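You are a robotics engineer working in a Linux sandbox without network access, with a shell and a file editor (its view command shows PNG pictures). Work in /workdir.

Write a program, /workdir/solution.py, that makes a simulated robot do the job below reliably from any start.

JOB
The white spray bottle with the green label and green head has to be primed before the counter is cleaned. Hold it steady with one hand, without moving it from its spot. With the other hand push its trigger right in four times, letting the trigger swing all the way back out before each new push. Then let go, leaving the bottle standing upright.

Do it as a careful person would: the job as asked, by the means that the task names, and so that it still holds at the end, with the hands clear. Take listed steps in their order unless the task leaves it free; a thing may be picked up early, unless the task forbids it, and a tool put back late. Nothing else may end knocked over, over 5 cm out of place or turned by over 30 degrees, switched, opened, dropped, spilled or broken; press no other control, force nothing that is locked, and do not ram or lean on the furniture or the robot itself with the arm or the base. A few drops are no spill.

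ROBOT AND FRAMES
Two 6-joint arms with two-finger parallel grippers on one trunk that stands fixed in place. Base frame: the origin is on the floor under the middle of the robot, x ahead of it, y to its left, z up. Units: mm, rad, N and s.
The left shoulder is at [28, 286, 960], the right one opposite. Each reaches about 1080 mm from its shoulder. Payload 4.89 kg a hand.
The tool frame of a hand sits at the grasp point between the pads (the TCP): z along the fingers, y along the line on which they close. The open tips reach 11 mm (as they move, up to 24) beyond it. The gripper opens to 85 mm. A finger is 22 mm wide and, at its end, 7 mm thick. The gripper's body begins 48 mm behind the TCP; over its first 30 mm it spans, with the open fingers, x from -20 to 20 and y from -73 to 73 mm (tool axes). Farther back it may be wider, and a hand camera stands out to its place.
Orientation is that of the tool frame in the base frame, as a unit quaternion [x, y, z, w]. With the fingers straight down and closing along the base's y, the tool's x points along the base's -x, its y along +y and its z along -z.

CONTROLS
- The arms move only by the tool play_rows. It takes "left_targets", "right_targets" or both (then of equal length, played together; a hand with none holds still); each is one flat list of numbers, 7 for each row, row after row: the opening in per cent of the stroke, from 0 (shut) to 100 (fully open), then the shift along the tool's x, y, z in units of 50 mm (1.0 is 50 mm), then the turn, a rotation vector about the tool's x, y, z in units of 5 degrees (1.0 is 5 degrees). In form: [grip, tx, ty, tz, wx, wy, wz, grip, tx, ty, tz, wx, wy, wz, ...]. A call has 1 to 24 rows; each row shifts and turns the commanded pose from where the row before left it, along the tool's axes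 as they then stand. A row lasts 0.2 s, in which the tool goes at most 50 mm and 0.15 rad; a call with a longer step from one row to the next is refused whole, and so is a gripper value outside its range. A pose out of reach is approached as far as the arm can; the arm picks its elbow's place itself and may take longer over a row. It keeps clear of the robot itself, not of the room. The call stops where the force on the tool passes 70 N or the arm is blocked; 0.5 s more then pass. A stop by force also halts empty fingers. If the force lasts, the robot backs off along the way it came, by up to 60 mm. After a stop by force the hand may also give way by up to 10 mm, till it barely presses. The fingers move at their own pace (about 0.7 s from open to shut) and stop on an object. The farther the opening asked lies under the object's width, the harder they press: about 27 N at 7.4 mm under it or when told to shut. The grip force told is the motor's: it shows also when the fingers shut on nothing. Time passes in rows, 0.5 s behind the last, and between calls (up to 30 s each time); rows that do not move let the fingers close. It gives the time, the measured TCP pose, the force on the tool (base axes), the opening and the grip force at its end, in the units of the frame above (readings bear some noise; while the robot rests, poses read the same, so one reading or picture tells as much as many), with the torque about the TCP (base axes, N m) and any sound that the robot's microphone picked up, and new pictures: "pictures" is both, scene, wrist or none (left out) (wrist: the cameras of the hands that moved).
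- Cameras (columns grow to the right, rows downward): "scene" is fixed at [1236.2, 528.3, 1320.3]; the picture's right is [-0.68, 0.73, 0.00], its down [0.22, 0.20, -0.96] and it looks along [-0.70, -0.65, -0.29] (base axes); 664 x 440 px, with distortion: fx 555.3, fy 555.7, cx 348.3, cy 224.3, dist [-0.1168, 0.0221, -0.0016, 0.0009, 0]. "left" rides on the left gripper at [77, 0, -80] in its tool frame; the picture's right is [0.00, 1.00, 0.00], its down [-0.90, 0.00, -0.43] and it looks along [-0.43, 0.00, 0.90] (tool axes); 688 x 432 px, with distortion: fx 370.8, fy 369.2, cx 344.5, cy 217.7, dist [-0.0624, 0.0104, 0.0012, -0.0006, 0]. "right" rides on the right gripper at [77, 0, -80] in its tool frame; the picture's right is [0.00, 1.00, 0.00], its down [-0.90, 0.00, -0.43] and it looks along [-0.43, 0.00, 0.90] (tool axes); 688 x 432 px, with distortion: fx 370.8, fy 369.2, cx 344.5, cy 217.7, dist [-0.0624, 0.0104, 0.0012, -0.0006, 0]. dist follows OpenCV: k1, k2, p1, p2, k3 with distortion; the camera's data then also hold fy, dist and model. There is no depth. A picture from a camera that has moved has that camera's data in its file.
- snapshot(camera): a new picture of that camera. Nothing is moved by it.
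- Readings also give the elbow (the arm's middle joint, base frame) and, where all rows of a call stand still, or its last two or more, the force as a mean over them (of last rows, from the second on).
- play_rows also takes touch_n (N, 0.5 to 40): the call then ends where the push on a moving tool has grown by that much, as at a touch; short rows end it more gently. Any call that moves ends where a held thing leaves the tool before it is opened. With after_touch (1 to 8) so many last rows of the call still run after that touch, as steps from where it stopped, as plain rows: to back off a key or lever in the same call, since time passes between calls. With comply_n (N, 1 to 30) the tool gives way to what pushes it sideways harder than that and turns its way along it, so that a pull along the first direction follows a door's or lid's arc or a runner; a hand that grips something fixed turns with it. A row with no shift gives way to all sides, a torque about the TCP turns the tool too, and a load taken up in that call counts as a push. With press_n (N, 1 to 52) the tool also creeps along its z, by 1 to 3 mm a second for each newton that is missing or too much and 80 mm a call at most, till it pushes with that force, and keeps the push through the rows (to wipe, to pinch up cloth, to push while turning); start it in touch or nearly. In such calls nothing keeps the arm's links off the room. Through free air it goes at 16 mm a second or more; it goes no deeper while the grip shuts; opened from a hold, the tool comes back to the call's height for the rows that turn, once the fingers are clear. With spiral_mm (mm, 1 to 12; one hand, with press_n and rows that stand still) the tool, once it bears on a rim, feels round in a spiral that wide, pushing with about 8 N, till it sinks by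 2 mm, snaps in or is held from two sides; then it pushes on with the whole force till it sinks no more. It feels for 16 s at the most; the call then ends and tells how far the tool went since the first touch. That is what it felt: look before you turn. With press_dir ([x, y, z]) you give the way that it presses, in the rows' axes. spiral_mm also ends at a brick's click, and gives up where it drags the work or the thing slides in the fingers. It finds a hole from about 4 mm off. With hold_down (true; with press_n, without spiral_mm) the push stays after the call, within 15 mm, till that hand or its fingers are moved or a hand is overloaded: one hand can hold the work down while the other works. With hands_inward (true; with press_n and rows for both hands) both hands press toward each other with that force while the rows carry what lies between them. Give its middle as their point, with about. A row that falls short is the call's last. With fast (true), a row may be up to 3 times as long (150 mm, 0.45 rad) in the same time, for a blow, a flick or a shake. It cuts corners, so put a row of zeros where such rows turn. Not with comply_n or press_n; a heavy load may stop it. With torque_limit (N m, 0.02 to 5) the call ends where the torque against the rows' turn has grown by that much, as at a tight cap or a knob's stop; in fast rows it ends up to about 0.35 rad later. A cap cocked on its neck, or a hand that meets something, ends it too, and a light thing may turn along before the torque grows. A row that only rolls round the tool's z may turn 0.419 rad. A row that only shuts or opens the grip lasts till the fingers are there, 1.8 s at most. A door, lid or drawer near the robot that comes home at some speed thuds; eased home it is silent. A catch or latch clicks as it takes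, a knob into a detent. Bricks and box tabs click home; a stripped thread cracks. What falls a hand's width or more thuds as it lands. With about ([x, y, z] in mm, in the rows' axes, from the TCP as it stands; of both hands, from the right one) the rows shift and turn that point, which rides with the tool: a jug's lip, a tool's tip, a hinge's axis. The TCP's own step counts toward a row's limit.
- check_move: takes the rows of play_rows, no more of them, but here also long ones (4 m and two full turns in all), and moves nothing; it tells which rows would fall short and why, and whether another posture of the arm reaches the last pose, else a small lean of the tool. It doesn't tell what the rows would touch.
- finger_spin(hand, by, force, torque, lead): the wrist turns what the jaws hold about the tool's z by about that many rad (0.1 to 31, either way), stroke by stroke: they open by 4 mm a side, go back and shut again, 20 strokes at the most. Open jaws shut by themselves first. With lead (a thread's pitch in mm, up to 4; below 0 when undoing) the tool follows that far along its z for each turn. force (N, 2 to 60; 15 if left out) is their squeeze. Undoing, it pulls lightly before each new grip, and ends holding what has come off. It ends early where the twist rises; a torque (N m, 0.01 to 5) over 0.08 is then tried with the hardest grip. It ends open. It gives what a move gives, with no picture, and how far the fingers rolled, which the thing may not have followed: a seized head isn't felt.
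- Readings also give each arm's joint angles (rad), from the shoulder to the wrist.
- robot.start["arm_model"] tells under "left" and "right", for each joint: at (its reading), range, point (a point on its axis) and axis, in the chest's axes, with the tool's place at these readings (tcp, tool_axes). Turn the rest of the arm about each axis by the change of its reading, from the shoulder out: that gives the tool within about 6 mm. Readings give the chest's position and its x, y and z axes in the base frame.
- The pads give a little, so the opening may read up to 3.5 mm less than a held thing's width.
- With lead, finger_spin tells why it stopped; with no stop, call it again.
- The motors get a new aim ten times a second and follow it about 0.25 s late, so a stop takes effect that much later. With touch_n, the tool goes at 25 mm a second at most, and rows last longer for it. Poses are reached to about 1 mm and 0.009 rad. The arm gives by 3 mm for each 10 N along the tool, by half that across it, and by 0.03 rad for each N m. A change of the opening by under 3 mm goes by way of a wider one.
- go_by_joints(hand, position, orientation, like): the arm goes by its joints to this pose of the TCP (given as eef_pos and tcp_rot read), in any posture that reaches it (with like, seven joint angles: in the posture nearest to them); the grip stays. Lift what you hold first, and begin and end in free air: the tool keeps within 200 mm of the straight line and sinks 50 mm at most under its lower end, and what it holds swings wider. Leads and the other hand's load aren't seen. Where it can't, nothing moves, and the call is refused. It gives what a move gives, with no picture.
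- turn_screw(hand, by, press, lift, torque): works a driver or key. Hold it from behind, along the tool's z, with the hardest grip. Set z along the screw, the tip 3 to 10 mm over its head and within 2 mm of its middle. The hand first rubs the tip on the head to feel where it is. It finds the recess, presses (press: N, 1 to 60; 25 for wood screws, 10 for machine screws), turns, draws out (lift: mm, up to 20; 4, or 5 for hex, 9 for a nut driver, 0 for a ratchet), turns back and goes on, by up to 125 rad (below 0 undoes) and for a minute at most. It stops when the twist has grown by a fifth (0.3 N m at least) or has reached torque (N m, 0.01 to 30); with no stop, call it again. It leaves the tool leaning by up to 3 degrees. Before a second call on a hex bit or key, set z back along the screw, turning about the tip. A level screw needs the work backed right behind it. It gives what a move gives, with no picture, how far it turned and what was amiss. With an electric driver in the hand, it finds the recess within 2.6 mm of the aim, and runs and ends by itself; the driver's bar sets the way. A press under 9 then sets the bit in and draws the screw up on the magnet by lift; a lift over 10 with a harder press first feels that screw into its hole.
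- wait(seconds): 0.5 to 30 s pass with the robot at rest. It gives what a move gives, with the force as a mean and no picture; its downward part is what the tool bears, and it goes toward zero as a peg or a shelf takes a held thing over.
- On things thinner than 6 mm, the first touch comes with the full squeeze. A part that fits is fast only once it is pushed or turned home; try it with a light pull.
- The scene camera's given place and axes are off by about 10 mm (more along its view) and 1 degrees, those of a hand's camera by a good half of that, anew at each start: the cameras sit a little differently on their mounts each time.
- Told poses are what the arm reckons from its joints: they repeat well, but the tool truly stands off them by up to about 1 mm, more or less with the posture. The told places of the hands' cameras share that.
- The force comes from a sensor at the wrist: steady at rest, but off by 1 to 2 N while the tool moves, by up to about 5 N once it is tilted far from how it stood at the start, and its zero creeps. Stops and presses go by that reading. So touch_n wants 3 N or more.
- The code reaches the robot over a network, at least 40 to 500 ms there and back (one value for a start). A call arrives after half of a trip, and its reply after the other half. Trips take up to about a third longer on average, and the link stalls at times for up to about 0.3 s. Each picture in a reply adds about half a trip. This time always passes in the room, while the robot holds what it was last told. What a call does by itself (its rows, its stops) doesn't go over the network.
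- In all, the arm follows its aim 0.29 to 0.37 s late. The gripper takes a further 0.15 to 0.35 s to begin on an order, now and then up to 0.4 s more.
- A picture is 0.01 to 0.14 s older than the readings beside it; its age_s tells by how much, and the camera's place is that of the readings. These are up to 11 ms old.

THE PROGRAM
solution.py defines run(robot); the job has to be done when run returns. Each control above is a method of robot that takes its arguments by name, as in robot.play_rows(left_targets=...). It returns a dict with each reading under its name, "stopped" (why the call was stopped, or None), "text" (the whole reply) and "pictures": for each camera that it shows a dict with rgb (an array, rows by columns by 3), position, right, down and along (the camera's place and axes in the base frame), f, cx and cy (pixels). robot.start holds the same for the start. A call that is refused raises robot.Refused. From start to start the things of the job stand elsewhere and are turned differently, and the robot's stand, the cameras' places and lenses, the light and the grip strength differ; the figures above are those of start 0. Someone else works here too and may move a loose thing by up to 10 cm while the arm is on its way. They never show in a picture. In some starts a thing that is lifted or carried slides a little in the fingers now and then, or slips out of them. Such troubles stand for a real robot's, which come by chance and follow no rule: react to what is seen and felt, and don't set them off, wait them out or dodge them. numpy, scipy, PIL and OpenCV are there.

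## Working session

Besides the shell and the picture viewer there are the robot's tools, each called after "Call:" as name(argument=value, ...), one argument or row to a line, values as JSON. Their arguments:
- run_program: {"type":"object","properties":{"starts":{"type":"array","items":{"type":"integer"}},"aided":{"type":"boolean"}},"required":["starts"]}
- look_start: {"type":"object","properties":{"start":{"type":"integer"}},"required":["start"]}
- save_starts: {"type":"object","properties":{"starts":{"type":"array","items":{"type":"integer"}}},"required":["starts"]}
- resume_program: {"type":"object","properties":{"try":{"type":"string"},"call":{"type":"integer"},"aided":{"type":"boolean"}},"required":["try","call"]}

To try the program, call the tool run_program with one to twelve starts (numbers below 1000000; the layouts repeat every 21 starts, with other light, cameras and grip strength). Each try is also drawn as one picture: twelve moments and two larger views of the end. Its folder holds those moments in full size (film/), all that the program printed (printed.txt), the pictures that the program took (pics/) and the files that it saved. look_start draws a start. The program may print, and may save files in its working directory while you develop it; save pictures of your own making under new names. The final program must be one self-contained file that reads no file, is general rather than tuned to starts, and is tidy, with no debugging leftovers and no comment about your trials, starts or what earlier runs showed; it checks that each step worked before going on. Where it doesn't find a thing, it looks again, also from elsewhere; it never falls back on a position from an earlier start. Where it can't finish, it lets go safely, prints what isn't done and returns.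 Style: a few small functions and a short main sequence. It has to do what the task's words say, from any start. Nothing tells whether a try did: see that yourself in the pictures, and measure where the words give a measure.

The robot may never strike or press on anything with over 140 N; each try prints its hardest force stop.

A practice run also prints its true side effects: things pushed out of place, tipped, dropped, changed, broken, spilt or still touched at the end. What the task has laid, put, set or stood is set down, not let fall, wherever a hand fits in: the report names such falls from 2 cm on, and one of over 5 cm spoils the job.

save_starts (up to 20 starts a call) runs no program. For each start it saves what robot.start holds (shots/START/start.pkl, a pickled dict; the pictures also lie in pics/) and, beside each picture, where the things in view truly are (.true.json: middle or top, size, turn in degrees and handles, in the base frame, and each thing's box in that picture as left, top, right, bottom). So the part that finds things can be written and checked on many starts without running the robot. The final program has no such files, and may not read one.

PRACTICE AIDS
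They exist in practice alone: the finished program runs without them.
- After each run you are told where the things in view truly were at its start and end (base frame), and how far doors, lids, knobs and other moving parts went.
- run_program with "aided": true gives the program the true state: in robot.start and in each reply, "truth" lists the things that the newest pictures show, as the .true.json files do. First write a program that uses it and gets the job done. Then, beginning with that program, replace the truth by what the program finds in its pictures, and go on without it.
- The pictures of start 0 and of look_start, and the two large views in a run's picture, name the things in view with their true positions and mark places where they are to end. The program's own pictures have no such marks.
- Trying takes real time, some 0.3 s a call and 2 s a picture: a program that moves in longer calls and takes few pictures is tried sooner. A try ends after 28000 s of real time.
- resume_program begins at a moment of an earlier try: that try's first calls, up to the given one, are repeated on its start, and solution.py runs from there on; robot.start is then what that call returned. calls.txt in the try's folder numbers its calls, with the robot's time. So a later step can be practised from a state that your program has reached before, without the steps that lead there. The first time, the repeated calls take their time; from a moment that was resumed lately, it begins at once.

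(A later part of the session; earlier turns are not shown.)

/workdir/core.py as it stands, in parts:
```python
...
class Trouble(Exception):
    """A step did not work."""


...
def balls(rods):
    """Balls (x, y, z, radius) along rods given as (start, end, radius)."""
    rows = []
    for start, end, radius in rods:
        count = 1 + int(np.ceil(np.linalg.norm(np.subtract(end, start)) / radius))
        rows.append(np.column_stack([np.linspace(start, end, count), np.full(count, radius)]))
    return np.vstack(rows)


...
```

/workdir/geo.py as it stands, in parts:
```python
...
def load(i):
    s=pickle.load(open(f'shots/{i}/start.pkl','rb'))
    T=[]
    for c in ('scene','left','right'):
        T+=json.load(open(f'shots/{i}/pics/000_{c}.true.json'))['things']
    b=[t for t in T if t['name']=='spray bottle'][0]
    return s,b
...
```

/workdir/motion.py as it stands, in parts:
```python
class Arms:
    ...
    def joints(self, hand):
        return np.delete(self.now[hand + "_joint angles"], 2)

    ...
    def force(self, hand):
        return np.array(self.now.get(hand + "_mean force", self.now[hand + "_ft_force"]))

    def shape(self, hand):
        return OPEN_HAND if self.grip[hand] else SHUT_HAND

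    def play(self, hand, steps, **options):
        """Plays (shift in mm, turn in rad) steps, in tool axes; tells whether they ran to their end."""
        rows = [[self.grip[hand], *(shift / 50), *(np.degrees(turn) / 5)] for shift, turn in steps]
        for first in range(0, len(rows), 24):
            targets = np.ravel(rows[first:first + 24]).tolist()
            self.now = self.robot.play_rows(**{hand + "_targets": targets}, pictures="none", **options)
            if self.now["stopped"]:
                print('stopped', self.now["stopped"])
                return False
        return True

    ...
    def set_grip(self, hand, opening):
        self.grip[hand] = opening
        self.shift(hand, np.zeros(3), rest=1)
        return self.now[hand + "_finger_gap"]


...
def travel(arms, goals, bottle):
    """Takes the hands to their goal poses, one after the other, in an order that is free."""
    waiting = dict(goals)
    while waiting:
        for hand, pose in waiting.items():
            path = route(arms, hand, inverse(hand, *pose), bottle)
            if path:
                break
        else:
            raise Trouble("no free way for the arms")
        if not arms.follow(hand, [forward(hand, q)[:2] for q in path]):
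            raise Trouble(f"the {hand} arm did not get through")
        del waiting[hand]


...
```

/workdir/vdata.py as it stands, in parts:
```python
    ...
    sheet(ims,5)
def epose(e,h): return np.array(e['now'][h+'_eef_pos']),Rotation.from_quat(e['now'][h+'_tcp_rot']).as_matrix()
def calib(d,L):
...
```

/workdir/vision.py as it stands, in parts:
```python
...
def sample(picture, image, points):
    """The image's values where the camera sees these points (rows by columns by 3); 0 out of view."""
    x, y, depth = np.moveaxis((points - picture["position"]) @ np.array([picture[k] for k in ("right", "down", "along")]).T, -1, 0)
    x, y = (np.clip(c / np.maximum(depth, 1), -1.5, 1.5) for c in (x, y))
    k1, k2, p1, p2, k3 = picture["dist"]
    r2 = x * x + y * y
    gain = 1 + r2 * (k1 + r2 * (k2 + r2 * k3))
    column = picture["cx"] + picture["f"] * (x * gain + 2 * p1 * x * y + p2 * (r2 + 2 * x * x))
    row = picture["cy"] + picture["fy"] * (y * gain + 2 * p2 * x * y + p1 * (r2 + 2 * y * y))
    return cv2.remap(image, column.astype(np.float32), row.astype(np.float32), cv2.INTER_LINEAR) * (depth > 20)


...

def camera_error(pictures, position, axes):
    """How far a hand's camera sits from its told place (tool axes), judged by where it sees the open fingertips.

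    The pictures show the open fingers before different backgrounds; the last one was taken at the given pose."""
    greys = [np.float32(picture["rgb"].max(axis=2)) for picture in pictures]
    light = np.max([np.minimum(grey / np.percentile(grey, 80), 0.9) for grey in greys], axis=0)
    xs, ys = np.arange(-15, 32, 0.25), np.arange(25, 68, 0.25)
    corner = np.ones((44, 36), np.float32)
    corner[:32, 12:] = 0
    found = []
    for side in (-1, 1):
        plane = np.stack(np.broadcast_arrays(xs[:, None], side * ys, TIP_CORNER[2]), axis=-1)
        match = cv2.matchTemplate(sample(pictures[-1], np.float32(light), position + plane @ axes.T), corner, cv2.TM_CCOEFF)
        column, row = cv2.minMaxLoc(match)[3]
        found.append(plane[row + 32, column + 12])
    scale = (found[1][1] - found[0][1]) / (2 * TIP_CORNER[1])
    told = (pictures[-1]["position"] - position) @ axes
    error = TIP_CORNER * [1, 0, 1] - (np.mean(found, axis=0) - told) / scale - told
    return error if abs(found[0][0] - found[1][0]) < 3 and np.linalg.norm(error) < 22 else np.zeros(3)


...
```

```bash
cd /workdir && cat > main.py <<'E'
"""Primes the spray bottle: one hand holds it by the head while the other pushes the trigger in four times.

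A bottle pose is [x, y, z, heading]: the point of its foot under the neck (mm) and the nozzle's direction (degrees).
The bottle's own frame starts at that point, with x toward the nozzle and z up. A tool pose is (position, axes).
"""
from collections import namedtuple
from itertools import product

import cv2
import numpy as np
from scipy import ndimage
from scipy.spatial.distance import cdist
from scipy.spatial.transform import Rotation

PUSHES = 4
STAND_OFF = 120.0  # mm behind its working pose that a hand waits
CLEAR = 12.0  # mm in front of the trigger that the pushing fingers wait
UP = np.array([0.0, 0.0, 1.0])
MIRROR = {"left": np.array([1.0, -1.0, 1.0]), "right": np.ones(3)}


class Trouble(Exception):
    """A step did not work."""


def direction(azimuth, dip=0.0):
    a, d = np.radians([azimuth, dip])
    return np.array([np.cos(a) * np.cos(d), np.sin(a) * np.cos(d), -np.sin(d)])


def tool_axes(z, x):
    x = x - z * (x @ z)
    x = x / np.linalg.norm(x)
    return np.column_stack([x, np.cross(z, x), z])


def bottle_axes(bottle):
    return np.column_stack([direction(bottle[3]), direction(bottle[3] + 90), UP])


def close_to(bottle, other, distance, angle):
    return np.linalg.norm(bottle[:3] - other[:3]) < distance and abs((bottle[3] - other[3] + 180) % 360 - 180) < angle


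# ---------------------------------------------------------------- the arms' kinematics and the room they take

SHOULDER = np.array([60.0, -420.0, 960.0])
UPPER_ARM, FOREARM, WRIST_SIDE, WRIST_LINK, HAND_LENGTH = 425.0, 392.0, 134.0, 100.0, 242.0
JOINT_MIN = np.array([-2.96, -1.65, 0.15, -1.15, 0.1, -3.05])
JOINT_MAX = np.array([2.96, 1.95, 2.86, 4.76, 3.04, 3.05])


def forward(hand, q):
    """The tool's position and axes at these joint angles, and the ends of the arm's links."""
    out = np.array([np.cos(q[0]), np.sin(q[0]), 0.0])
    side = np.cross(UP, out)
    pitch = np.cumsum([q[1], q[2], np.pi / 2 - q[3], np.pi / 2])
    upper, fore, link, down = np.outer(np.sin(pitch), out) + np.outer(np.cos(pitch), UP)
    z = down * np.sin(q[4]) + side * np.cos(q[4])
    x = -link * np.cos(q[5]) + np.cross(link, z) * np.sin(q[5])
    steps = [SHOULDER + 138 * side, UPPER_ARM * upper, -131 * side, FOREARM * fore,
             (WRIST_SIDE - 7) * side, WRIST_LINK * link, HAND_LENGTH * z]
    chain = np.cumsum(steps, axis=0) * MIRROR[hand]
    return chain[-1], tool_axes(z * MIRROR[hand], x * MIRROR[hand]), chain


def inverse(hand, position, axes):
    """The joint angles for a tool pose, elbow up."""
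    x, z = axes[:, 0] * MIRROR[hand], axes[:, 2] * MIRROR[hand]
    wrist = position * MIRROR[hand] - HAND_LENGTH * z - SHOULDER
    swing = np.arctan2(wrist[1], wrist[0]) - np.arcsin(min(1.0, WRIST_SIDE / np.hypot(*wrist[:2])))
    out = np.array([np.cos(swing), np.sin(swing), 0.0])
    pitch = np.arctan2(-z @ out, -z[2])
    link = np.cos(pitch) * out - np.sin(pitch) * UP
    reach, rise = (wrist - WRIST_LINK * link) @ out, wrist[2] - WRIST_LINK * link[2]
    elbow = np.arccos(np.clip((reach**2 + rise**2 - UPPER_ARM**2 - FOREARM**2) / (2 * UPPER_ARM * FOREARM), -1, 1))
    lift = np.arctan2(reach, rise) - np.arctan2(FOREARM * np.sin(elbow), UPPER_ARM + FOREARM * np.cos(elbow))
    bend = np.arccos(np.clip(z[1] * out[0] - z[0] * out[1], -1, 1))
    roll = np.arctan2(x @ np.cross(link, z), -x @ link)
    return np.array([swing, lift, elbow, lift + elbow - pitch, bend, roll])


def balls(rods):
    """Balls (x, y, z, radius) along rods given as (start, end, radius)."""
    rows = []
    for start, end, radius in rods:
        count = 1 + int(np.ceil(np.linalg.norm(np.subtract(end, start)) / radius))
        rows.append(np.column_stack([np.linspace(start, end, count), np.full(count, radius)]))
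    return np.vstack(rows)


def hand_balls(opening):
    """Wrist, camera and fingers in the tool's frame; the pads come last."""
    rods = [((0, 0, -125), (0, 0, -215), 42), ((0, 0, -250), (0, 0, -250), 58), ((0, -35, -78), (0, 35, -78), 20),
            ((45, 0, -112), (84, 0, -93), 10), ((84, 0, -93), (84, 0, -93), 22), ((-48, 0, -96), (-48, 0, -96), 30)]
    half, back = opening / 2, 13 * (opening / 85) ** 2
    for side in (-1, 1):
        rods += [((0, side * (half + 20), -31 - back), (0, side * (50 + half / 4), -66 - back), 13),
                 ((0, side * (half + 7), -28 - back), (0, side * 13, -75), 18)]
    pads = [(0, side * (half + 2), z - back, 11) for side in (-1, 1) for z in (-8, 3, 14)]
    return np.vstack([balls(rods), pads])


OPEN_HAND, HOLDING_HAND, SHUT_HAND, PAD_BALLS = hand_balls(85), hand_balls(30), hand_balls(0), 6
BOTTLE_BALLS = balls([((-28, 0, 252), (32, 0, 256), 17), ((-35, 0, 235), (-35, 0, 235), 13),
                      ((51, 0, 259), (51, 0, 259), 12), ((0, 0, 172), (0, 0, 222), 17),
                      ((-10, 0, 150), (10, 0, 150), 23), ((-22, 0, 120), (22, 0, 120), 28),
                      ((-24, 0, 90), (24, 0, 90), 30), ((-24, 0, 55), (24, 0, 55), 30)])


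def placed(shape, position, axes):
    return np.column_stack([position + shape[:, :3] @ axes.T, shape[:, 3]])


def arm_balls(hand, q, shape):
    position, axes, chain = forward(hand, q)
    links = [(chain[0], chain[1], 65), (chain[2], chain[3], 52), (chain[3], chain[4], 56)]
    return np.vstack([balls(links), placed(shape, position, axes)])


def clearance(a, b):
    return (cdist(a[:, :3], b[:, :3]) - a[:, 3:] - b[:, 3]).min()


def room_at_counter(arm, bottle):
    """How far an arm stays from the bottle and from the layer of low things on the counter."""
    lowest = (arm[:, 2] - arm[:, 3])[arm[:, 0] > 300].min(initial=np.inf)
    return clearance(arm, placed(BOTTLE_BALLS, bottle[:3], bottle_axes(bottle))), lowest - bottle[2] - 60


# ---------------------------------------------------------------- choosing the hands' poses at the bottle

class Place(namedtuple("Place", "hand liking point axes width")):
    """A hand's working pose in the bottle's frame, and the width of what it grips there."""

    def pose(self, bottle, back=0.0, out=0.0):
        """In the base frame, drawn back along the fingers and shifted out in the nozzle's direction."""
        frame = bottle_axes(bottle)
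        return bottle[:3] + frame @ (self.point + [out, 0, 0] - back * self.axes[:, 2]), frame @ self.axes


def holds(hand):
    """Across the flat sides of the head or, less liked, round the neck's cone."""
    for lean, sign, along in product(range(-80, 71, 10), (-1, 1), (-8, 12)):
        z = direction(180, 90 - lean)
        yield Place(hand, 10 - abs(lean) / 20, [along, 0, 255] - 4 * z, tool_axes(z, sign * np.cross(z, [0, 1, 0])), 25)
    for azimuth, dip, sign in product(range(-90, 91, 15), (10, 25), (-1, 1)):
        z = direction(azimuth, dip)
        yield Place(hand, -abs(azimuth) / 20, [0, 0, 178] - 4 * z, tool_axes(z, sign * UP), 40)


def pushes(hand):
    """Shut fingers that come from the side and lie against the front of the trigger's lower end."""
    for angle, side, dip, roll in product((50, 60, 75, 90, 105), (-1, 1), (0, 10, 20, 30), range(0, 360, 90)):
        z = direction(180 + side * angle, dip)
        axes = tool_axes(z, -UP) @ Rotation.from_euler("z", roll, degrees=True).as_matrix()
        edgewise = roll % 180 != 0
        edge = np.array([45.0, 7 * side * np.sign(90 - angle), 207])
        point = edge + (11 if edgewise else 8) * direction(side * (angle - 90)) - (6 if angle > 70 else 11) * z
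        yield Place(hand, -(abs(angle - 75) + dip) / 15 - 3 * edgewise, point, axes, 0)


def usable(places, bottle, stations, shape):
    """(margin, place, the arm's balls) for the places that an arm can take at all the (back, out) stations."""
    for place in places:
        joints = np.array([inverse(place.hand, *place.pose(bottle, *station)) for station in stations])
        margin = 100 * min((joints - JOINT_MIN).min(), (JOINT_MAX - joints).min())
        if margin > 0:
            arm = [arm_balls(place.hand, q, shape) for q in joints]
            to_bottle, to_counter = room_at_counter(np.vstack([a[:-PAD_BALLS] for a in arm]), bottle)
            margin = min(margin, 2 * to_bottle, to_counter)
        if margin > 0:
            yield margin, place, arm_balls(place.hand, joints[0], HOLDING_HAND) if place.width else np.vstack(arm)


def plan(bottle):
    """The best pair of places, one to hold and one to push, that the two arms can take together."""
    def worth(margin, hold, push):
        return 20 * np.log(np.clip(margin, 1, 25)) + hold.liking + push.liking

    pairs = []
    for holder in MIRROR:
        holding = usable(holds(holder), bottle, [(0, 0), (STAND_OFF, 0)], OPEN_HAND)
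        pushing = usable(pushes(other(holder)), bottle, [(0, -18), (0, CLEAR), (STAND_OFF, CLEAR)], SHUT_HAND)
        pairs += [(min(h[0], p[0]), h[1], p[1], h[2], p[2]) for h, p in product(holding, pushing)]
    best, choice = -np.inf, None
    for margin, hold, push, holding_arm, pushing_arm in sorted(pairs, key=lambda pair: -worth(*pair[:3])):
        if worth(margin, hold, push) <= best:
            break
        gap = clearance(holding_arm, pushing_arm)
        if gap > 3 and worth(min(margin, gap), hold, push) > best:
            best, choice = worth(min(margin, gap), hold, push), (hold, push)
    if choice is None:
        raise Trouble("the two hands cannot reach the bottle together")
    return choice


# ---------------------------------------------------------------- moving

def other(hand):
    return "left" if hand == "right" else "right"


class Arms:
    """The robot with its latest readings, and for each hand that is at the bottle its way out."""

    def __init__(self, robot):
        self.robot, self.now = robot, robot.start
        self.grip = dict.fromkeys(MIRROR, 100)
        self.ways_out = {}

    def joints(self, hand):
        return np.delete(self.now[hand + "_joint angles"], 2)

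    def pose(self, hand):
        return np.array(self.now[hand + "_eef_pos"]), Rotation.from_quat(self.now[hand + "_tcp_rot"]).as_matrix()

    def force(self, hand):
        return np.array(self.now.get(hand + "_mean force", self.now[hand + "_ft_force"]))

    def balls(self, hand, q):
        return arm_balls(hand, q, OPEN_HAND if self.grip[hand] else SHUT_HAND)

    def play(self, hand, steps=()):
        """Plays steps (shift in mm and turn in rad, in tool axes) and lets the arm settle."""
        rows = [[self.grip[hand], *(shift / 50), *(np.degrees(turn) / 5)] for shift, turn in steps]
        rows += [[self.grip[hand], 0, 0, 0, 0, 0, 0]] * 2
        for first in range(0, len(rows), 24):
            targets = {hand + "_targets": np.ravel(rows[first:first + 24]).tolist()}
            self.now = self.robot.play_rows(**targets, pictures="none")
            if self.now["stopped"]:
                raise Trouble(f"the {hand} arm was stopped ({self.now['stopped']})")

    def shift(self, hand, by):
        """A short, slow move, in tool axes."""
        count = int(np.linalg.norm(by) / 8) + 1
        self.play(hand, [(by / count, np.zeros(3))] * count)

    def follow(self, hand, poses, pace):
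        """Goes through the poses in straight lines, pace mm to a row."""
        steps, (start, start_axes) = [], self.pose(hand)
        for end, end_axes in poses:
            turn = Rotation.from_matrix(start_axes.T @ end_axes).as_rotvec()
            count = int(max(np.linalg.norm(end - start) / pace, np.linalg.norm(turn) / 0.14)) + 1
            for i in range(count):
                axes = start_axes @ Rotation.from_rotvec(turn * i / count).as_matrix()
                steps.append((axes.T @ (end - start) / count, turn / count))
            start, start_axes = end, end_axes
        self.play(hand, steps)
        if np.linalg.norm(self.pose(hand)[0] - poses[-1][0]) > 10:
            raise Trouble(f"the {hand} hand did not arrive")

    def set_grip(self, hand, opening):
        if opening != self.grip[hand]:
            self.grip[hand] = opening
            self.play(hand)


def route(arms, hand, goal, bottle):
    """Joint angles on a way to the goal that is clear of the other arm, the bottle and the counter, or None."""
    start, other_arm = arms.joints(hand), arms.balls(other(hand), arms.joints(other(hand)))

    def room(q):
        arm = arms.balls(hand, q)
        return np.array([clearance(arm, other_arm), *(() if bottle is None else room_at_counter(arm, bottle))])

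    def line(a, b):
        return list(np.linspace(a, b, 2 + int(np.abs(b - a).max() / 0.1))[1:])

    if room(goal)[0] < 0:
        return None
    needed = np.minimum(50, np.minimum(room(start), room(goal)) - 3)
    detours = np.random.default_rng(0).normal(size=(300, 6)) * np.linspace(0, 0.6, 300)[:, None]
    for via in np.clip((start + goal) / 2 + detours, JOINT_MIN + 0.05, JOINT_MAX - 0.05):
        path = line(start, via) + line(via, goal)
        if all((room(q) > needed).all() for q in path):
            return path
    return None


def travel(arms, goals, bottle):
    """Takes the hands to their goal poses, one after the other, in an order that is free."""
    waiting = dict(goals)
    while waiting:
        routes = ((hand, route(arms, hand, inverse(hand, *pose), bottle)) for hand, pose in waiting.items())
        hand, path = next((found for found in routes if found[1]), (None, None))
        if hand is None:
            raise Trouble("there is no free way for the arms")
        arms.follow(hand, [forward(hand, q)[:2] for q in path], pace=40)
        del waiting[hand]


def lookouts(turn=0, dip=44):
    """Poses high at the counter's edge from which both hands' cameras look over it."""
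    return {hand: ([480, -230, 1320] * mirror, tool_axes(direction(18 + turn * mirror[1], dip) * mirror, -UP))
            for hand, mirror in MIRROR.items()}


# ---------------------------------------------------------------- seeing

def disc(height, radius):
    return np.array([radius * direction(angle) + height * UP for angle in range(0, 360, 20)])


def prism(outline, half_width):
    return np.array([(x, y, z) for x, z in outline for y in (-half_width, half_width)], float)


# The bottle's top as convex pieces (is green, corners): collar, stem, nozzle, trigger; then shroud and neck.
PIECES = [
    (1, np.vstack([disc(208, 15.3), disc(226, 15.3)])),
    (1, np.vstack([disc(226, 9.4), disc(238, 9.4)])),
    (1, prism([(45.4, 252.7), (56.5, 252.7), (56.5, 265), (45.4, 265)], 7.5)),
    (1, prism([(32.6, 243.7), (38.5, 245.7), (46.2, 221.3), (40.2, 221.3)], 5.8)),
    (1, prism([(40.2, 221.3), (46.2, 221.3), (43.5, 201.7), (38.9, 201.7)], 5.8)),
    (0, prism([(22, 240.7), (44.4, 247.7), (44.4, 269.5), (22, 269)], 11.5)),
    (0, prism([(0, 238), (22, 240.7), (22, 269), (0, 268)], 11.5)),
    (0, prism([(-18, 236), (0, 238), (0, 268), (-18, 267)], 11.5)),
    (0, prism([(-18, 236), (-18, 267), (-31, 262), (-40, 231), (-34, 226)], 11.5)),
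    (0, np.vstack([disc(185, 13.5), disc(208, 13.5)])),
]
COLLAR, NOZZLE, HEAD_MIDDLE = np.array([[0.0, 0, 219], [51, 0, 259], [15, 0, 235]])
FINGERTIP_CORNER = np.array([8.8, 42.6, 11.0])  # of the open hand, in the tool's frame
PATCH, GRAIN = 200, 0.75  # pixels along a view's side, and mm to a pixel
GOOD_MATCH = 0.55


def greenness(rgb):
    rgb = cv2.GaussianBlur(rgb.astype(np.float32), (0, 0), 0.7)
    red, green, blue = cv2.split(rgb)
    red /= np.median((red + 1) / (green + 1))
    return np.clip(((green - np.maximum(red, blue)) / (green + 15) - 0.06) / 0.14, 0, 1)


def sample(picture, image, points):
    """The image's values where the camera sees these points (rows by columns by 3); 0 out of view."""
    axes = np.column_stack([picture["right"], picture["down"], picture["along"]])
    x, y, depth = np.moveaxis((points - picture["position"]) @ axes, -1, 0)
    x, y = (np.clip(c / np.maximum(depth, 1), -1.5, 1.5) for c in (x, y))
    k1, k2, p1, p2, k3 = picture["dist"]
    r2 = x * x + y * y
    gain = 1 + r2 * (k1 + r2 * (k2 + r2 * k3))
    column = picture["cx"] + picture["f"] * (x * gain + 2 * p1 * x * y + p2 * (r2 + 2 * x * x))
    row = picture["cy"] + picture["fy"] * (y * gain + 2 * p2 * x * y + p1 * (r2 + 2 * y * y))
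    return cv2.remap(np.float32(image), np.float32(column), np.float32(row), cv2.INTER_LINEAR) * (depth > 20)


def mount_error(pictures, position, axes):
    """How far a hand's camera sits from its told place (tool axes), judged by where it sees the open fingertips.

    The pictures show the dark fingers before different backgrounds; the last was taken at the given tool pose."""
    greys = [np.float32(picture["rgb"].max(axis=2)) for picture in pictures]
    light = np.max([np.minimum(grey / np.percentile(grey, 80), 0.9) for grey in greys], axis=0)
    corner = np.ones((44, 36), np.float32)
    corner[:32, 12:] = 0
    found = []
    for side in (-1, 1):
        xs, ys = np.arange(-17, 32, 0.25), side * np.arange(25, 68, 0.25)
        plane = np.stack(np.broadcast_arrays(xs[:, None], ys, FINGERTIP_CORNER[2]), axis=-1)
        match = cv2.matchTemplate(sample(pictures[-1], light, position + plane @ axes.T), corner, cv2.TM_CCOEFF)
        column, row = cv2.minMaxLoc(match)[3]
        found.append(plane[row + 32, column + 12])
    scale = (found[1][1] - found[0][1]) / (2 * FINGERTIP_CORNER[1])
    told = (pictures[-1]["position"] - position) @ axes
    error = FINGERTIP_CORNER * [1, 0, 1] - (np.mean(found, axis=0) - told) / scale - told
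    return error if abs(found[0][0] - found[1][0]) < 3 and np.linalg.norm(error) < 25 else np.zeros(3)


class View:
    """A square round a point that faces one camera: the green seen on it, and the green a bottle would show."""

    def __init__(self, picture, middle):
        self.eye = picture["position"]
        self.range = np.linalg.norm(middle - self.eye)
        self.axes = tool_axes((middle - self.eye) / self.range, np.array(picture["right"]))
        down, across = (np.indices((PATCH, PATCH))[..., None] - PATCH / 2) * GRAIN
        self.seen = sample(picture, picture["green"], middle + across * self.axes[:, 0] + down * self.axes[:, 1])

    def expected(self, bottle, slip=(0, 0)):
        turn, origin = bottle_axes(bottle).T @ self.axes, (bottle[:3] - self.eye) @ self.axes + [*slip, 0]
        pieces = [(green, corners @ turn + origin) for green, corners in PIECES]
        image = np.zeros((PATCH, PATCH), np.float32)
        for green, corners in sorted(pieces, key=lambda piece: -np.linalg.norm(piece[1].mean(axis=0))):
            outline = corners[:, :2] / np.maximum(corners[:, 2:], 20) * self.range / GRAIN + PATCH / 2
            cv2.fillConvexPoly(image, cv2.convexHull(np.int32(np.round(16 * outline))), green, shift=4)
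        return image

    def difference(self, bottle, slip, blur):
        step = int(blur / GRAIN)
        smooth = cv2.GaussianBlur(self.expected(bottle, slip) - self.seen, (0, 0), blur / GRAIN)
        return smooth[::step, ::step].ravel() * step * GRAIN


def overlap(views, bottle, slips):
    """The green both seen and expected, as a share of all the green on and near the bottle's head."""
    both = either = 0
    for view, slip in zip(views, slips):
        expected = view.expected(bottle, slip)
        seen = view.seen * cv2.dilate(expected, np.ones((25, 25)))
        both, either = both + np.minimum(seen, expected).sum(), either + np.maximum(seen, expected).sum()
    return both / (either + 100)


def fit(pictures, bottle):
    """Moves the model onto the green in the pictures, each of which may slip a little; gives (overlap, pose)."""
    views = [View(picture, bottle[:3] + bottle_axes(bottle) @ HEAD_MIDDLE) for picture in pictures]
    state = np.append(bottle, np.zeros(2 * len(views)))

    def residual(x, blur):
        differences = [view.difference(x[:4], slip, blur) for view, slip in zip(views, x[4:].reshape(-1, 2))]
        return np.concatenate([*differences, x[4:]])

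    for blur in np.repeat([6, 3, 1.5], 4):
        nudges = np.eye(len(state)) * blur / 2
        slopes = np.column_stack([(residual(state + d, blur) - residual(state - d, blur)) / blur for d in nudges])
        step = np.linalg.solve(slopes.T @ slopes + 0.01 * np.eye(len(state)), slopes.T @ residual(state, blur))
        state -= np.clip(step, -10, 10)
    return overlap(views, state[:4], state[4:].reshape(-1, 2)), state[:4]


def guesses(pictures):
    """The likeliest bottle poses, with collar or nozzle at a spot above the counter that is green in all pictures."""
    points = np.moveaxis(np.mgrid[400:1200:6.0, -600:700:6.0, 1000:1300:6.0], 0, -1)
    green = np.prod([sample(picture, picture["green"], points.reshape(len(points), -1, 3)) for picture in pictures], 0)
    labels, count = ndimage.label(green.reshape(points.shape[:3]) > 0.2)
    rated = []
    for label in 1 + np.argsort(-np.bincount(labels.ravel())[1:])[:20]:
        spot = points[labels == label].mean(axis=0)
        views = [View(picture, spot) for picture in pictures]
        for part, heading in product((COLLAR, NOZZLE), range(0, 360, 20)):
            bottle = np.append(spot - bottle_axes([0, 0, 0, heading]) @ part, heading)
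            rated.append((overlap(views, bottle, np.zeros((len(views), 2))), bottle))
    chosen = []
    for _, bottle in sorted(rated, key=lambda entry: -entry[0]):
        if not any(close_to(bottle, earlier, 30, 50) for earlier in chosen):
            chosen.append(bottle)
    return chosen[:6]


class Cameras:
    """The two hands' cameras, with their mounts measured on the way to the lookouts."""

    def __init__(self, arms):
        self.arms = arms
        pictures = {hand: [arms.robot.start["pictures"][hand]] for hand in MIRROR}
        for goals in (lookouts(dip=65), lookouts()):
            travel(arms, goals, None)
            for hand in MIRROR:
                pictures[hand].append(arms.robot.snapshot(camera=hand)["pictures"][hand])
        self.error = {hand: mount_error(pictures[hand], *arms.pose(hand)) for hand in MIRROR}

    def picture(self, hand):
        picture = self.arms.robot.snapshot(camera=hand)["pictures"][hand]
        position = picture["position"] + self.arms.pose(hand)[1] @ self.error[hand]
        return dict(picture, position=position, green=greenness(picture["rgb"]))

    def find(self, expected=None):
        """The bottle's pose as the hands see it from where they are, or None."""
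        pictures = [self.picture(hand) for hand in MIRROR]
        fits = [] if expected is None else [fit(pictures, expected)]
        if not fits or fits[0][0] < GOOD_MATCH:
            fits += [fit(pictures, guess) for guess in guesses(pictures)]
        match, bottle = max(fits, key=lambda entry: entry[0], default=(0, None))
        return bottle if match >= GOOD_MATCH else None


# ---------------------------------------------------------------- the job

def raise_hands(arms):
    for hand in MIRROR:
        position, axes = arms.pose(hand)
        arms.follow(hand, [(np.append(position[:2], max(position[2], 1300)), axes)], pace=40)


def survey(arms, cameras, last_seen=None):
    """Looks for the bottle from the lookouts, turning to other directions until it shows."""
    for turn, dip in ((0, 44), (-25, 44), (25, 44), (0, 60), (0, 30)):
        for hand in MIRROR:
            arms.set_grip(hand, 100)
        travel(arms, lookouts(turn, dip), last_seen)
        bottle = cameras.find()
        if bottle is not None:
            return bottle
    raise Trouble("the spray bottle was not found")


def close_in(arms, cameras, bottle, hold):
    """Takes the open hand round the bottle in stages, with a look at each; gives (got there, pose last seen)."""
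    for back, distance, angle in ((50, 25, 15), (0, 10, 6), (None, 10, 6)):
        seen = cameras.find(bottle)
        if seen is None or not close_to(seen, bottle, distance, angle):
            return False, seen
        if back is not None:
            bottle = seen
            arms.ways_out[hold.hand] = [hold.pose(bottle, STAND_OFF)]
            arms.follow(hold.hand, [hold.pose(bottle, back)], pace=12)
    return True, bottle


def take_hold(arms, cameras, bottle):
    """Brings both hands to the bottle and grips it with one; begins anew if it has been moved meanwhile."""
    for _ in range(5):
        hold, push = plan(bottle)
        arms.set_grip(hold.hand, 100)
        arms.set_grip(push.hand, 0)
        travel(arms, {hold.hand: hold.pose(bottle, STAND_OFF), push.hand: push.pose(bottle, STAND_OFF, CLEAR)}, bottle)
        there, seen = close_in(arms, cameras, bottle, hold)
        if there:
            arms.set_grip(hold.hand, 0)
            if holding(arms, hold):
                arms.shift(hold.hand, -2 * UP @ hold.axes)
                return seen, hold, push
        let_go(arms)
        bottle = survey(arms, cameras, bottle) if there or seen is None else seen
    raise Trouble("the bottle could not be gripped")


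def holding(arms, hold):
    return abs(arms.now[hold.hand + "_finger_gap"] - hold.width) < 0.25 * hold.width


def push_trigger(arms, bottle, hold, push):
    """Pushes in small steps till the trigger gives no more, then frees it; gives the stroke that was felt (mm)."""
    outward, step = direction(bottle[3]), -2 * push.axes[0]
    unloaded, depths = arms.force(push.hand), []
    for count in range(1, 23):
        arms.shift(push.hand, step)
        force = (arms.force(push.hand) - unloaded) @ outward
        if force > 2.5:
            depths.append((arms.pose(hold.hand)[0] - arms.pose(push.hand)[0]) @ outward)
        stalled = len(depths) > 1 and depths[-1] - depths[-2] < 0.8
        if force > (12.5 if stalled else 20):
            break
    arms.shift(push.hand, -count * step)
    return depths[-1] - depths[0] if force > 12.5 else 0


def prime(arms, bottle, hold, push):
    """Counts a push only if the trigger went its whole stroke, from all the way out to its stop."""
    ready = push.pose(bottle, 0, CLEAR)
    arms.ways_out[push.hand] = [ready, push.pose(bottle, STAND_OFF, CLEAR)]
    arms.follow(push.hand, [ready], pace=15)
    done = 0
    for _ in range(PUSHES + 2):
        if not holding(arms, hold):
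            break
        done += push_trigger(arms, bottle, hold, push) > 9
        if done == PUSHES:
            return
    raise Trouble(f"only {done} of {PUSHES} pushes went right in")


def let_go(arms):
    """Draws the hands away from the bottle, the last to come first; the holding hand opens before it leaves."""
    while arms.ways_out:
        hand, poses = arms.ways_out.popitem()
        if not arms.ways_out:
            arms.set_grip(hand, 100)
        arms.follow(hand, poses, pace=15)


def run(robot):
    arms = Arms(robot)
    try:
        try:
            raise_hands(arms)
            cameras = Cameras(arms)
            bottle, hold, push = take_hold(arms, cameras, survey(arms, cameras))
            prime(arms, bottle, hold, push)
        finally:
            let_go(arms)
        seen = cameras.find(bottle)
        if seen is None or not close_to(seen, bottle, 20, 15):
            raise Trouble("the trigger was pushed, but the bottle is not seen upright on its spot")
        print("The bottle is primed and stands on its spot.")
    except (Trouble, robot.Refused) as problem:
        print(f"Not done: {problem}.")
E
cat > tsearch.py <<'E'
import pickle,glob,sys,json,time
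from main import *
np.set_printoptions(precision=1,suppress=True,linewidth=200)
def tb(e):
    b=e['b']; phi=b['yaw']+180
    return np.r_[np.array(b['centre'])-135*UP-2.5*direction(phi),phi]
def epose(e,h): return np.array(e['now'][h+'_eef_pos']),Rotation.from_quat(e['now'][h+'_tcp_rot']).as_matrix()
def perr(f,t): return np.r_[(f[:3]-t[:3])@bottle_axes(t),(f[3]-t[3]+180)%360-180]
def calib(d,L):
    out={}
    for h in MIRROR:
        p=json.load(open(f'{d}/pics/000_{h}.json')); p['rgb']=cv2.imread(f'{d}/pics/000_{h}.png')[:,:,::-1]
        out[h]=mount_error([p,L[0]['pics'][h]],*epose(L[0],h))
    return out
if __name__=='__main__':
  for d in sorted(glob.glob('runs/00[45]_*')):
    L=pickle.load(open(d+'/log.pkl','rb')); C=calib(d,L)
    for tag in ('survey','standoff','in'):
        e=[e for e in L if e['tag']==tag][0]
        P=[dict(e['pics'][h],position=e['pics'][h]['position']+epose(e,h)[1]@C[h],green=greenness(e['pics'][h]['rgb'])) for h in MIRROR]
        t0=time.time(); F=[fit(P,g) for g in guesses(P)]; t=tb(e)
        q,f=fit(P,t+3)
        print(d[5:],tag,f'{time.time()-t0:.1f}s  true {q:.2f}',perr(f,t),' '.join(f"{q:.2f}{'+' if close_to(f,t,20,10) else '-'}" for q,f in F))
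E
python tsearch.py
```

```text
004_start0 survey 1.6s  true 0.75 [-1.4 -6.  -2.2 -0.3] 0.75+ 0.51- 0.50- 0.45- 0.52- 0.38-
004_start0 standoff 1.6s  true 0.82 [-0.9 -1.4  0.9 -0.7] 0.81+ 0.55- 0.81+ 0.52- 0.47- 0.40-
004_start0 in 1.5s  true 0.83 [-0.3 -0.  -0.5 -0.1] 0.83+ 0.57- 0.51- 0.83+ 0.54- 0.48-
004_start11 survey 2.1s  true 0.72 [-4.2  1.5 -3.8 -0.6] 0.72+ 0.37- 0.44- 0.33- 0.38- 0.34-
004_start11 standoff 1.6s  true 0.85 [-0.2  1.1 -2.4 -0.7] 0.83+ 0.85+ 0.84+ 0.46- 0.49- 0.39-
004_start11 in 0.3s  true 0.75 [ 2.   2.7 -3.9 -1.3] 
004_start13 survey 2.1s  true 0.61 [ 3.   7.6 -4.7  4. ] 0.61+ 0.50- 0.45- 0.39- 0.38- 0.37-
004_start13 standoff 1.6s  true 0.83 [ 2.  -0.2 -0.   0.6] 0.84+ 0.82+ 0.47- 0.29- 0.83+ 0.34-
004_start13 in 2.1s  true 0.84 [ 1.8 -0.4  0.3 -1.2] 0.84+ 0.83+ 0.55- 0.45- 0.39- 0.45-
004_start2 survey 2.3s  true 0.68 [ 5.9  1.7 -0.3  2.7] 0.68+ 0.38- 0.34- 0.33- 0.28- 0.29-
004_start2 standoff 1.6s  true 0.82 [ 2.  -0.2  1.  -0.1] 0.83+ 0.83+ 0.45- 0.32- 0.42- 0.33-
004_start2 in 0.4s  true 0.87 [ 1.9 -1.1 -0.8 -1.2] 
005_start1 survey 1.5s  true 0.81 [-10.5  -2.5  -1.7   0.5] 0.81+ 0.50- 0.48- 0.44- 0.45- 0.42+
005_start1 standoff 1.6s  true 0.84 [-1.2 -1.2  0.2  0.8] 0.83+ 0.83+ 0.84+ 0.59- 0.31- 0.52-
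005_start1 in 1.9s  true 0.86 [-0.7 -0.8  0.4  0.7] 0.86+ 0.86+ 0.57- 0.43- 0.42- 0.46-
005_start3 survey 2.0s  true 0.75 [-0.9  2.5  2.  -2.3] 0.74+ 0.59- 0.74+ 0.42- 0.44- 0.47-
005_start3 standoff 2.0s  true 0.81 [-2.   0.5  0.8 -0.9] 0.78+ 0.47- 0.64- 0.76+ 0.33- 0.38-
005_start3 in 2.2s  true 0.84 [-1.4  1.8  0.5  0.4] 0.48- 0.83+ 0.42- 0.54- 0.45- 0.37-
005_start4 survey 2.2s  true 0.84 [ 0.4 -4.1 -0.2  1.2] 0.84+ 0.47- 0.48- 0.40- 0.41- 0.39-
005_start4 standoff 1.5s  true 0.79 [ 0.8  0.4 -0.1 -0.8] 0.80+ 0.72+ 0.42- 0.30- 0.23- 0.22-
005_start4 in 0.4s  true 0.80 [ 1.5 -1.2  2.  -1.2] 
005_start5 survey 2.1s  true 0.85 [-3.4 -0.6 -4.3 -0.5] 0.86+ 0.46- 0.46- 0.51- 0.41- 0.49-
005_start5 standoff 1.8s  true 0.82 [-0.8  1.3  0.6 -1.5] 0.82+ 0.83+ 0.82+ 0.39- 0.32- 0.30-
005_start5 in 1.7s  true 0.78 [-0.1  1.4  2.2 -1.4] 0.78+ 0.76+ 0.78+ 0.46- 0.35- 0.42-
005_start6 survey 1.7s  true 0.76 [-7.8 -0.1 -5.7  1. ] 0.76+ 0.50- 0.44- 0.42- 0.44- 0.41-
005_start6 standoff 1.5s  true 0.83 [-0.6 -1.5 -0.8 -0.8] 0.82+ 0.83+ 0.51- 0.82+ 0.38- 0.51-
005_start6 in 0.4s  true 0.77 [-0.6  1.3 -1.8 -0.8] 
005_start7 survey 1.5s  true 0.75 [-3.9 -0.9 -3.9 -4.2] 0.75+ 0.41- 0.37- 0.38- 0.37- 0.29-
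005_start7 standoff 1.6s  true 0.83 [-2.6 -0.7 -0.9 -0.3] 0.84+ 0.84+ 0.42- 0.82+ 0.31- 0.16-
005_start7 in 1.5s  true 0.85 [-1.1  0.4 -1.4 -0.6] 0.25- 0.42- 0.86+ 0.38- 0.33- 0.11-
```

```bash
cd /workdir && cat > tsingle.py <<'E'
from tsearch import *
E1=[];far=[]
for d in sorted(glob.glob('runs/00[45]_*')):
    L=pickle.load(open(d+'/log.pkl','rb')); C=calib(d,L)
    for tag in ('survey','standoff'):
        e=[e for e in L if e['tag']==tag][0]; t=tb(e)
        P={h:dict(e['pics'][h],position=e['pics'][h]['position']+epose(e,h)[1]@C[h],green=greenness(e['pics'][h]['rgb'])) for h in MIRROR}
        if tag=='standoff':
            h=[h for h in MIRROR if e['now'][h+'_finger_gap']<5][0]
            q,f=fit([P[h]],t+np.random.normal(size=4)*4); print(d,f'{q:.2f}',perr(f,t)); E1.append(perr(f,t))
        else:
            F=[fit(list(P.values()),g) for g in guesses(list(P.values()))]
            print('   far false',[(round(float(q),2),np.round(f-t).tolist()) for q,f in F if not close_to(f,t,45,400)])
print(np.mean(E1,0),np.std(E1,0))
E
python tsingle.py
```

```text
   far false []
runs/004_start0 0.77 [-5.1 -4.8  0.8 -1.2]
   far false [(0.37, [72.0, 27.0, -42.0, 218.0]), (0.38, [72.0, 21.0, -42.0, 92.0])]
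runs/004_start11 0.84 [-0.4  1.  -2.6 -1.3]
   far false [(0.37, [43.0, -13.0, -19.0, -191.0])]
runs/004_start13 0.84 [ 3.   0.6  1.4 -1.1]
   far false [(0.38, [-149.0, -166.0, -15.0, -283.0]), (0.28, [-142.0, -179.0, -16.0, -220.0]), (0.29, [-111.0, -211.0, -50.0, -193.0])]
runs/004_start2 0.87 [ 3.1 -2.7 -1.3 -1.4]
   far false []
runs/005_start1 0.86 [ 0.6  0.2 -0.2  2.1]
   far false []
runs/005_start3 0.85 [-1.4  1.9  0.5  1.6]
   far false [(0.4, [-38.0, -48.0, -96.0, -11.0]), (0.39, [-24.0, -41.0, -106.0, 28.0])]
runs/005_start4 0.82 [ 1.1 -1.   1.5 -0.7]
   far false [(0.41, [-25.0, -51.0, -103.0, -43.0]), (0.49, [-26.0, 37.0, 22.0, -6.0])]
runs/005_start5 0.82 [-2.4  2.   1.  -1.1]
   far false []
runs/005_start6 0.82 [-2.2  2.1 -0.7  0.2]
   far false []
runs/005_start7 0.86 [-1.9 -0.1 -2.4 -1. ]
[-0.6 -0.1 -0.2 -0.4] [2.4 2.1 1.4 1.2]
```

```bash
cd /workdir && python - <<'E'
s=open('main.py').read()
a=s.index('    def find(self, expected=None):')
s=s[:a]+'''    def find(self, expected=None, watcher=None):
        """The bottle's pose as both hands see it, or as the watcher alone does if that is much clearer; else None."""
        pictures = {hand: self.picture(hand) for hand in MIRROR}
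        both = list(pictures.values())
        fits = [fit(both, guess) for guess in guesses(both)]
        if expected is not None:
            match, bottle = fit([pictures[watcher]], expected)
            fits += [fit(both, expected), (match - 0.1, bottle)]
        match, bottle = max(fits, key=lambda entry: entry[0], default=(0, None))
        return bottle if match > GOOD_MATCH else None

    def still_there(self, watcher, bottle):
        match, seen = fit([self.picture(watcher)], bottle)
        return match > GOOD_MATCH and close_to(seen, bottle, 15, 10)


# ---------------------------------------------------------------- the job

def raise_hands(arms):
    for hand in MIRROR:
        position, axes = arms.pose(hand)
        arms.follow(hand, [(np.append(position[:2], max(position[2], 1300)), axes)], pace=40)


def survey(arms, cameras, last_seen=None):
    """Looks for the bottle from the lookouts, turning to other directions until it shows."""
    for turn, dip in ((0, 44), (-25, 44), (25, 44), (0, 60), (0, 30)):
        travel(arms, lookouts(turn, dip), last_seen)
        bottle = cameras.find()
        if bottle is not None:
            return bottle
    raise Trouble("the spray bottle was not found")


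def holding(arms, hold):
    return abs(arms.now[hold.hand + "_finger_gap"] - hold.width) < 0.25 * hold.width


def grip(arms, cameras, bottle, hold):
    """Closes in on the bottle and grips it, for as long as the other hand sees it stay in its place."""
    arms.ways_out[hold.hand] = 100, [hold.pose(bottle, STAND_OFF)]
    for back, opening in ((50, 100), (0, 100), (0, 0)):
        arms.follow(hold.hand, [hold.pose(bottle, back)], pace=12)
        arms.set_grip(hold.hand, opening)
        if not cameras.still_there(other(hold.hand), bottle):
            return False
    return holding(arms, hold)


def take_hold(arms, cameras, bottle):
    """Brings both hands to the bottle and steadies it with one; begins anew if it has been moved meanwhile."""
    for _ in range(5):
        hold, push = plan(bottle)
        arms.set_grip(hold.hand, 100)
        arms.set_grip(push.hand, 0)
        travel(arms, {hold.hand: hold.pose(bottle, STAND_OFF), push.hand: push.pose(bottle, STAND_OFF, ASIDE)}, bottle)
        seen = cameras.find(bottle, push.hand)
        if seen is not None and close_to(seen, bottle, 25, 12):
            if grip(arms, cameras, seen, hold):
                arms.shift(hold.hand, -2 * UP @ hold.axes)
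                return seen, hold, push
            let_go(arms)
            seen = cameras.find(seen, push.hand)
        bottle = survey(arms, cameras, bottle) if seen is None else seen
    raise Trouble("the bottle could not be gripped")


def push_trigger(arms, bottle, hold, push):
    """Pushes in small steps till the trigger gives no more, then frees it; gives the stroke that was felt (mm)."""
    outward, step = direction(bottle[3]), -2 * push.axes[0]
    unloaded, depths = arms.force(push.hand), []
    for count in range(1, 23):
        arms.shift(push.hand, step)
        force = (arms.force(push.hand) - unloaded) @ outward
        if force > 2.5:
            depths.append((arms.pose(hold.hand)[0] - arms.pose(push.hand)[0]) @ outward)
        stalled = len(depths) > 1 and depths[-1] - depths[-2] < 0.8
        if force > (STOP_FORCE if stalled else 1.5 * STOP_FORCE):
            break
    arms.shift(push.hand, -count * step)
    return depths[-1] - depths[0] if force > STOP_FORCE else 0


def prime(arms, bottle, hold, push):
    """Counts a push only if the trigger went its whole stroke, from all the way out to its stop."""
    ready = push.pose(bottle, 0, CLEAR)
    arms.ways_out[push.hand] = 0, [ready, push.pose(bottle, STAND_OFF, ASIDE)]
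    arms.follow(push.hand, [ready], pace=15)
    done = 0
    for _ in range(PUSHES + 2):
        if done < PUSHES and holding(arms, hold):
            done += push_trigger(arms, bottle, hold, push) > WHOLE_STROKE
    if done < PUSHES:
        raise Trouble(f"only {done} of {PUSHES} pushes went right in")


def let_go(arms):
    """Draws the hands away from the bottle, the last to come first."""
    while arms.ways_out:
        hand, (opening, poses) = arms.ways_out.popitem()
        arms.set_grip(hand, opening)
        arms.follow(hand, poses, pace=15)


def run(robot):
    arms = Arms(robot)
    try:
        raise_hands(arms)
        cameras = Cameras(arms)
        bottle, hold, push = take_hold(arms, cameras, survey(arms, cameras))
        prime(arms, bottle, hold, push)
        let_go(arms)
        if not cameras.still_there(push.hand, bottle):
            raise Trouble("the trigger was pushed, but the bottle is not seen upright on its spot")
        print("The bottle is primed and stands on its spot.")
    except (Trouble, robot.Refused) as problem:
        print(f"Not done: {problem}.")
        while arms.ways_out:
            with suppress(Trouble, robot.Refused):
                let_go(arms)
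'''
s=s.replace("from collections import namedtuple\n","from collections import namedtuple\nfrom contextlib import suppress\n")
s=s.replace('''CLEAR = 12.0  # mm in front of the trigger that the pushing fingers wait
''','''ASIDE = 35.0  # mm that the pushing hand waits in front of the bottle, so that its fingers do not hide it
CLEAR = 12.0  # mm between the fingers and the trigger before a push
STOP_FORCE = 12.5  # N, more than the trigger's spring bears
WHOLE_STROKE = 9.5  # mm, the least that a push from all the way out to the stop measures
''')
s=s.replace("(STAND_OFF, CLEAR)], SHUT_HAND","(STAND_OFF, ASIDE)], SHUT_HAND")
s=s.replace("labels, count = ndimage.label(green.reshape(points.shape[:3]) > 0.2)","labels = ndimage.label(green.reshape(points.shape[:3]) > 0.2)[0]")
open('main.py','w').write(s)
E
cat > debug.py <<'E'


# ======== development logging only
import pickle, os
np.set_printoptions(precision=1, suppress=True, linewidth=200)
_LOG = open('dbg.txt', 'w'); _S = dict(b=None, g=None, pics=[], fits=[])
def _log(*a): print(*a, file=_LOG, flush=True)
def _truth(o):
    for t in o.get('truth') or []:
        if t['name'] == 'spray bottle':
            phi = t['yaw'] + 180; new = np.r_[np.array(t['centre']) - 135 * UP - 2.5 * direction(phi), phi]
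            if _S['b'] is not None and not close_to(new, _S['b'], 12, 8): print('TRUTH MOVED', o.get('t'), _S['b'], new); _log('TRUTH MOVED', o.get('t'), _S['b'], new)
            _S['b'] = new; _S['tilt'] = t['tilt']
        if 'trigger' in t['name']: _S['g'] = t.get('now')
def _err(f):
    t = _S['b']
    if t is None or f is None: return f
    return np.r_[(f[:3] - t[:3]) @ bottle_axes(t), (f[3] - t[3] + 180) % 360 - 180]
class _R:
    def __init__(s, r): s.r = r; s.start = r.start; s.Refused = r.Refused; _truth(r.start); _log('START', _S['b'])
    def play_rows(s, **k):
        o = s.r.play_rows(**k); _truth(o)
        if o['stopped']: _log('STOPPED', o['text'])
        if o.get('heard'): _log('   heard', o['heard'], o['t'])
        return o
    def snapshot(s, **k):
        o = s.r.snapshot(**k); _truth(o)
        if not _S.get('keys'): _S['keys'] = 1; _log('snapshot keys', list(o))
        return o
_fit = fit
def fit(P, b):
    q, f = _fit(P, b); _S['fits'].append((len(P), round(float(q), 2))); return q, f
_pic = Cameras.picture
def _picture(s, h):
    p = _pic(s, h); _S['pics'].append(dict({k: v for k, v in p.items() if k != 'green'}, hand=h, t=s.arms.now['t'], b=_S['b'])); pickle.dump(_S['pics'], open('pics.pkl', 'wb')); return p
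Cameras.picture = _picture
_find, _still = Cameras.find, Cameras.still_there
def _f(s, *a):
    _S['fits'] = []; r = _find(s, *a); _log('FIND', s.arms.now['t'], r, 'err', _err(r), _S['fits'], s.error); return r
def _st(s, w, b):
    q, f = _fit([s.picture(w)], b); r = q > GOOD_MATCH and close_to(f, b, 15, 10)
    _log('STILL', s.arms.now['t'], r, round(float(q), 2), 'diff', f - b, 'err', _err(f), 'true', _S['b'], 'gaps', [s.arms.now[h + '_finger_gap'] for h in MIRROR]); return r
Cameras.find, Cameras.still_there = _f, _st
_plan = plan
def plan(b):
    h, p = _plan(b); z, zp = h.axes[:, 2], p.axes[:, 2]
    _log(f"PLAN hold {h.hand} w{h.width} at {h.point} az {np.degrees(np.arctan2(z[1],z[0])):.0f} dip {np.degrees(np.arcsin(-z[2])):.0f} camx {h.axes[:,0]} | push az {np.degrees(np.arctan2(-zp[1],-zp[0])):.0f} dip {np.degrees(np.arcsin(-zp[2])):.0f} camx {p.axes[:,0]}")
    return h, p
_pt = push_trigger
def push_trigger(arms, bottle, hold, push):
    u = direction(bottle[3]); rec = []; sh = arms.shift; F0 = arms.force(push.hand)
    D = lambda: (arms.pose(hold.hand)[0] - arms.pose(push.hand)[0]) @ u
    d0 = D()
    def shift(h, by):
        sh(h, by); rec.append(f"{D()-d0:.1f}/{(arms.force(push.hand)-F0)@u:.1f}/{_S['g']}")
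    arms.shift = shift
    try: r = _pt(arms, bottle, hold, push)
    finally: del arms.shift
    _log(f'PUSH {r:.1f} t {arms.now["t"]}', ' '.join(rec), _S['b'], _S.get('tilt'), arms.now[hold.hand + '_finger_gap'], arms.now[hold.hand + '_grasp_force']); return r
_run = run
def run(robot): _run(_R(robot))
E
cat main.py debug.py > solution.py; python -c "import solution"; rm -f dbg.txt
```

```text
(no output)
```

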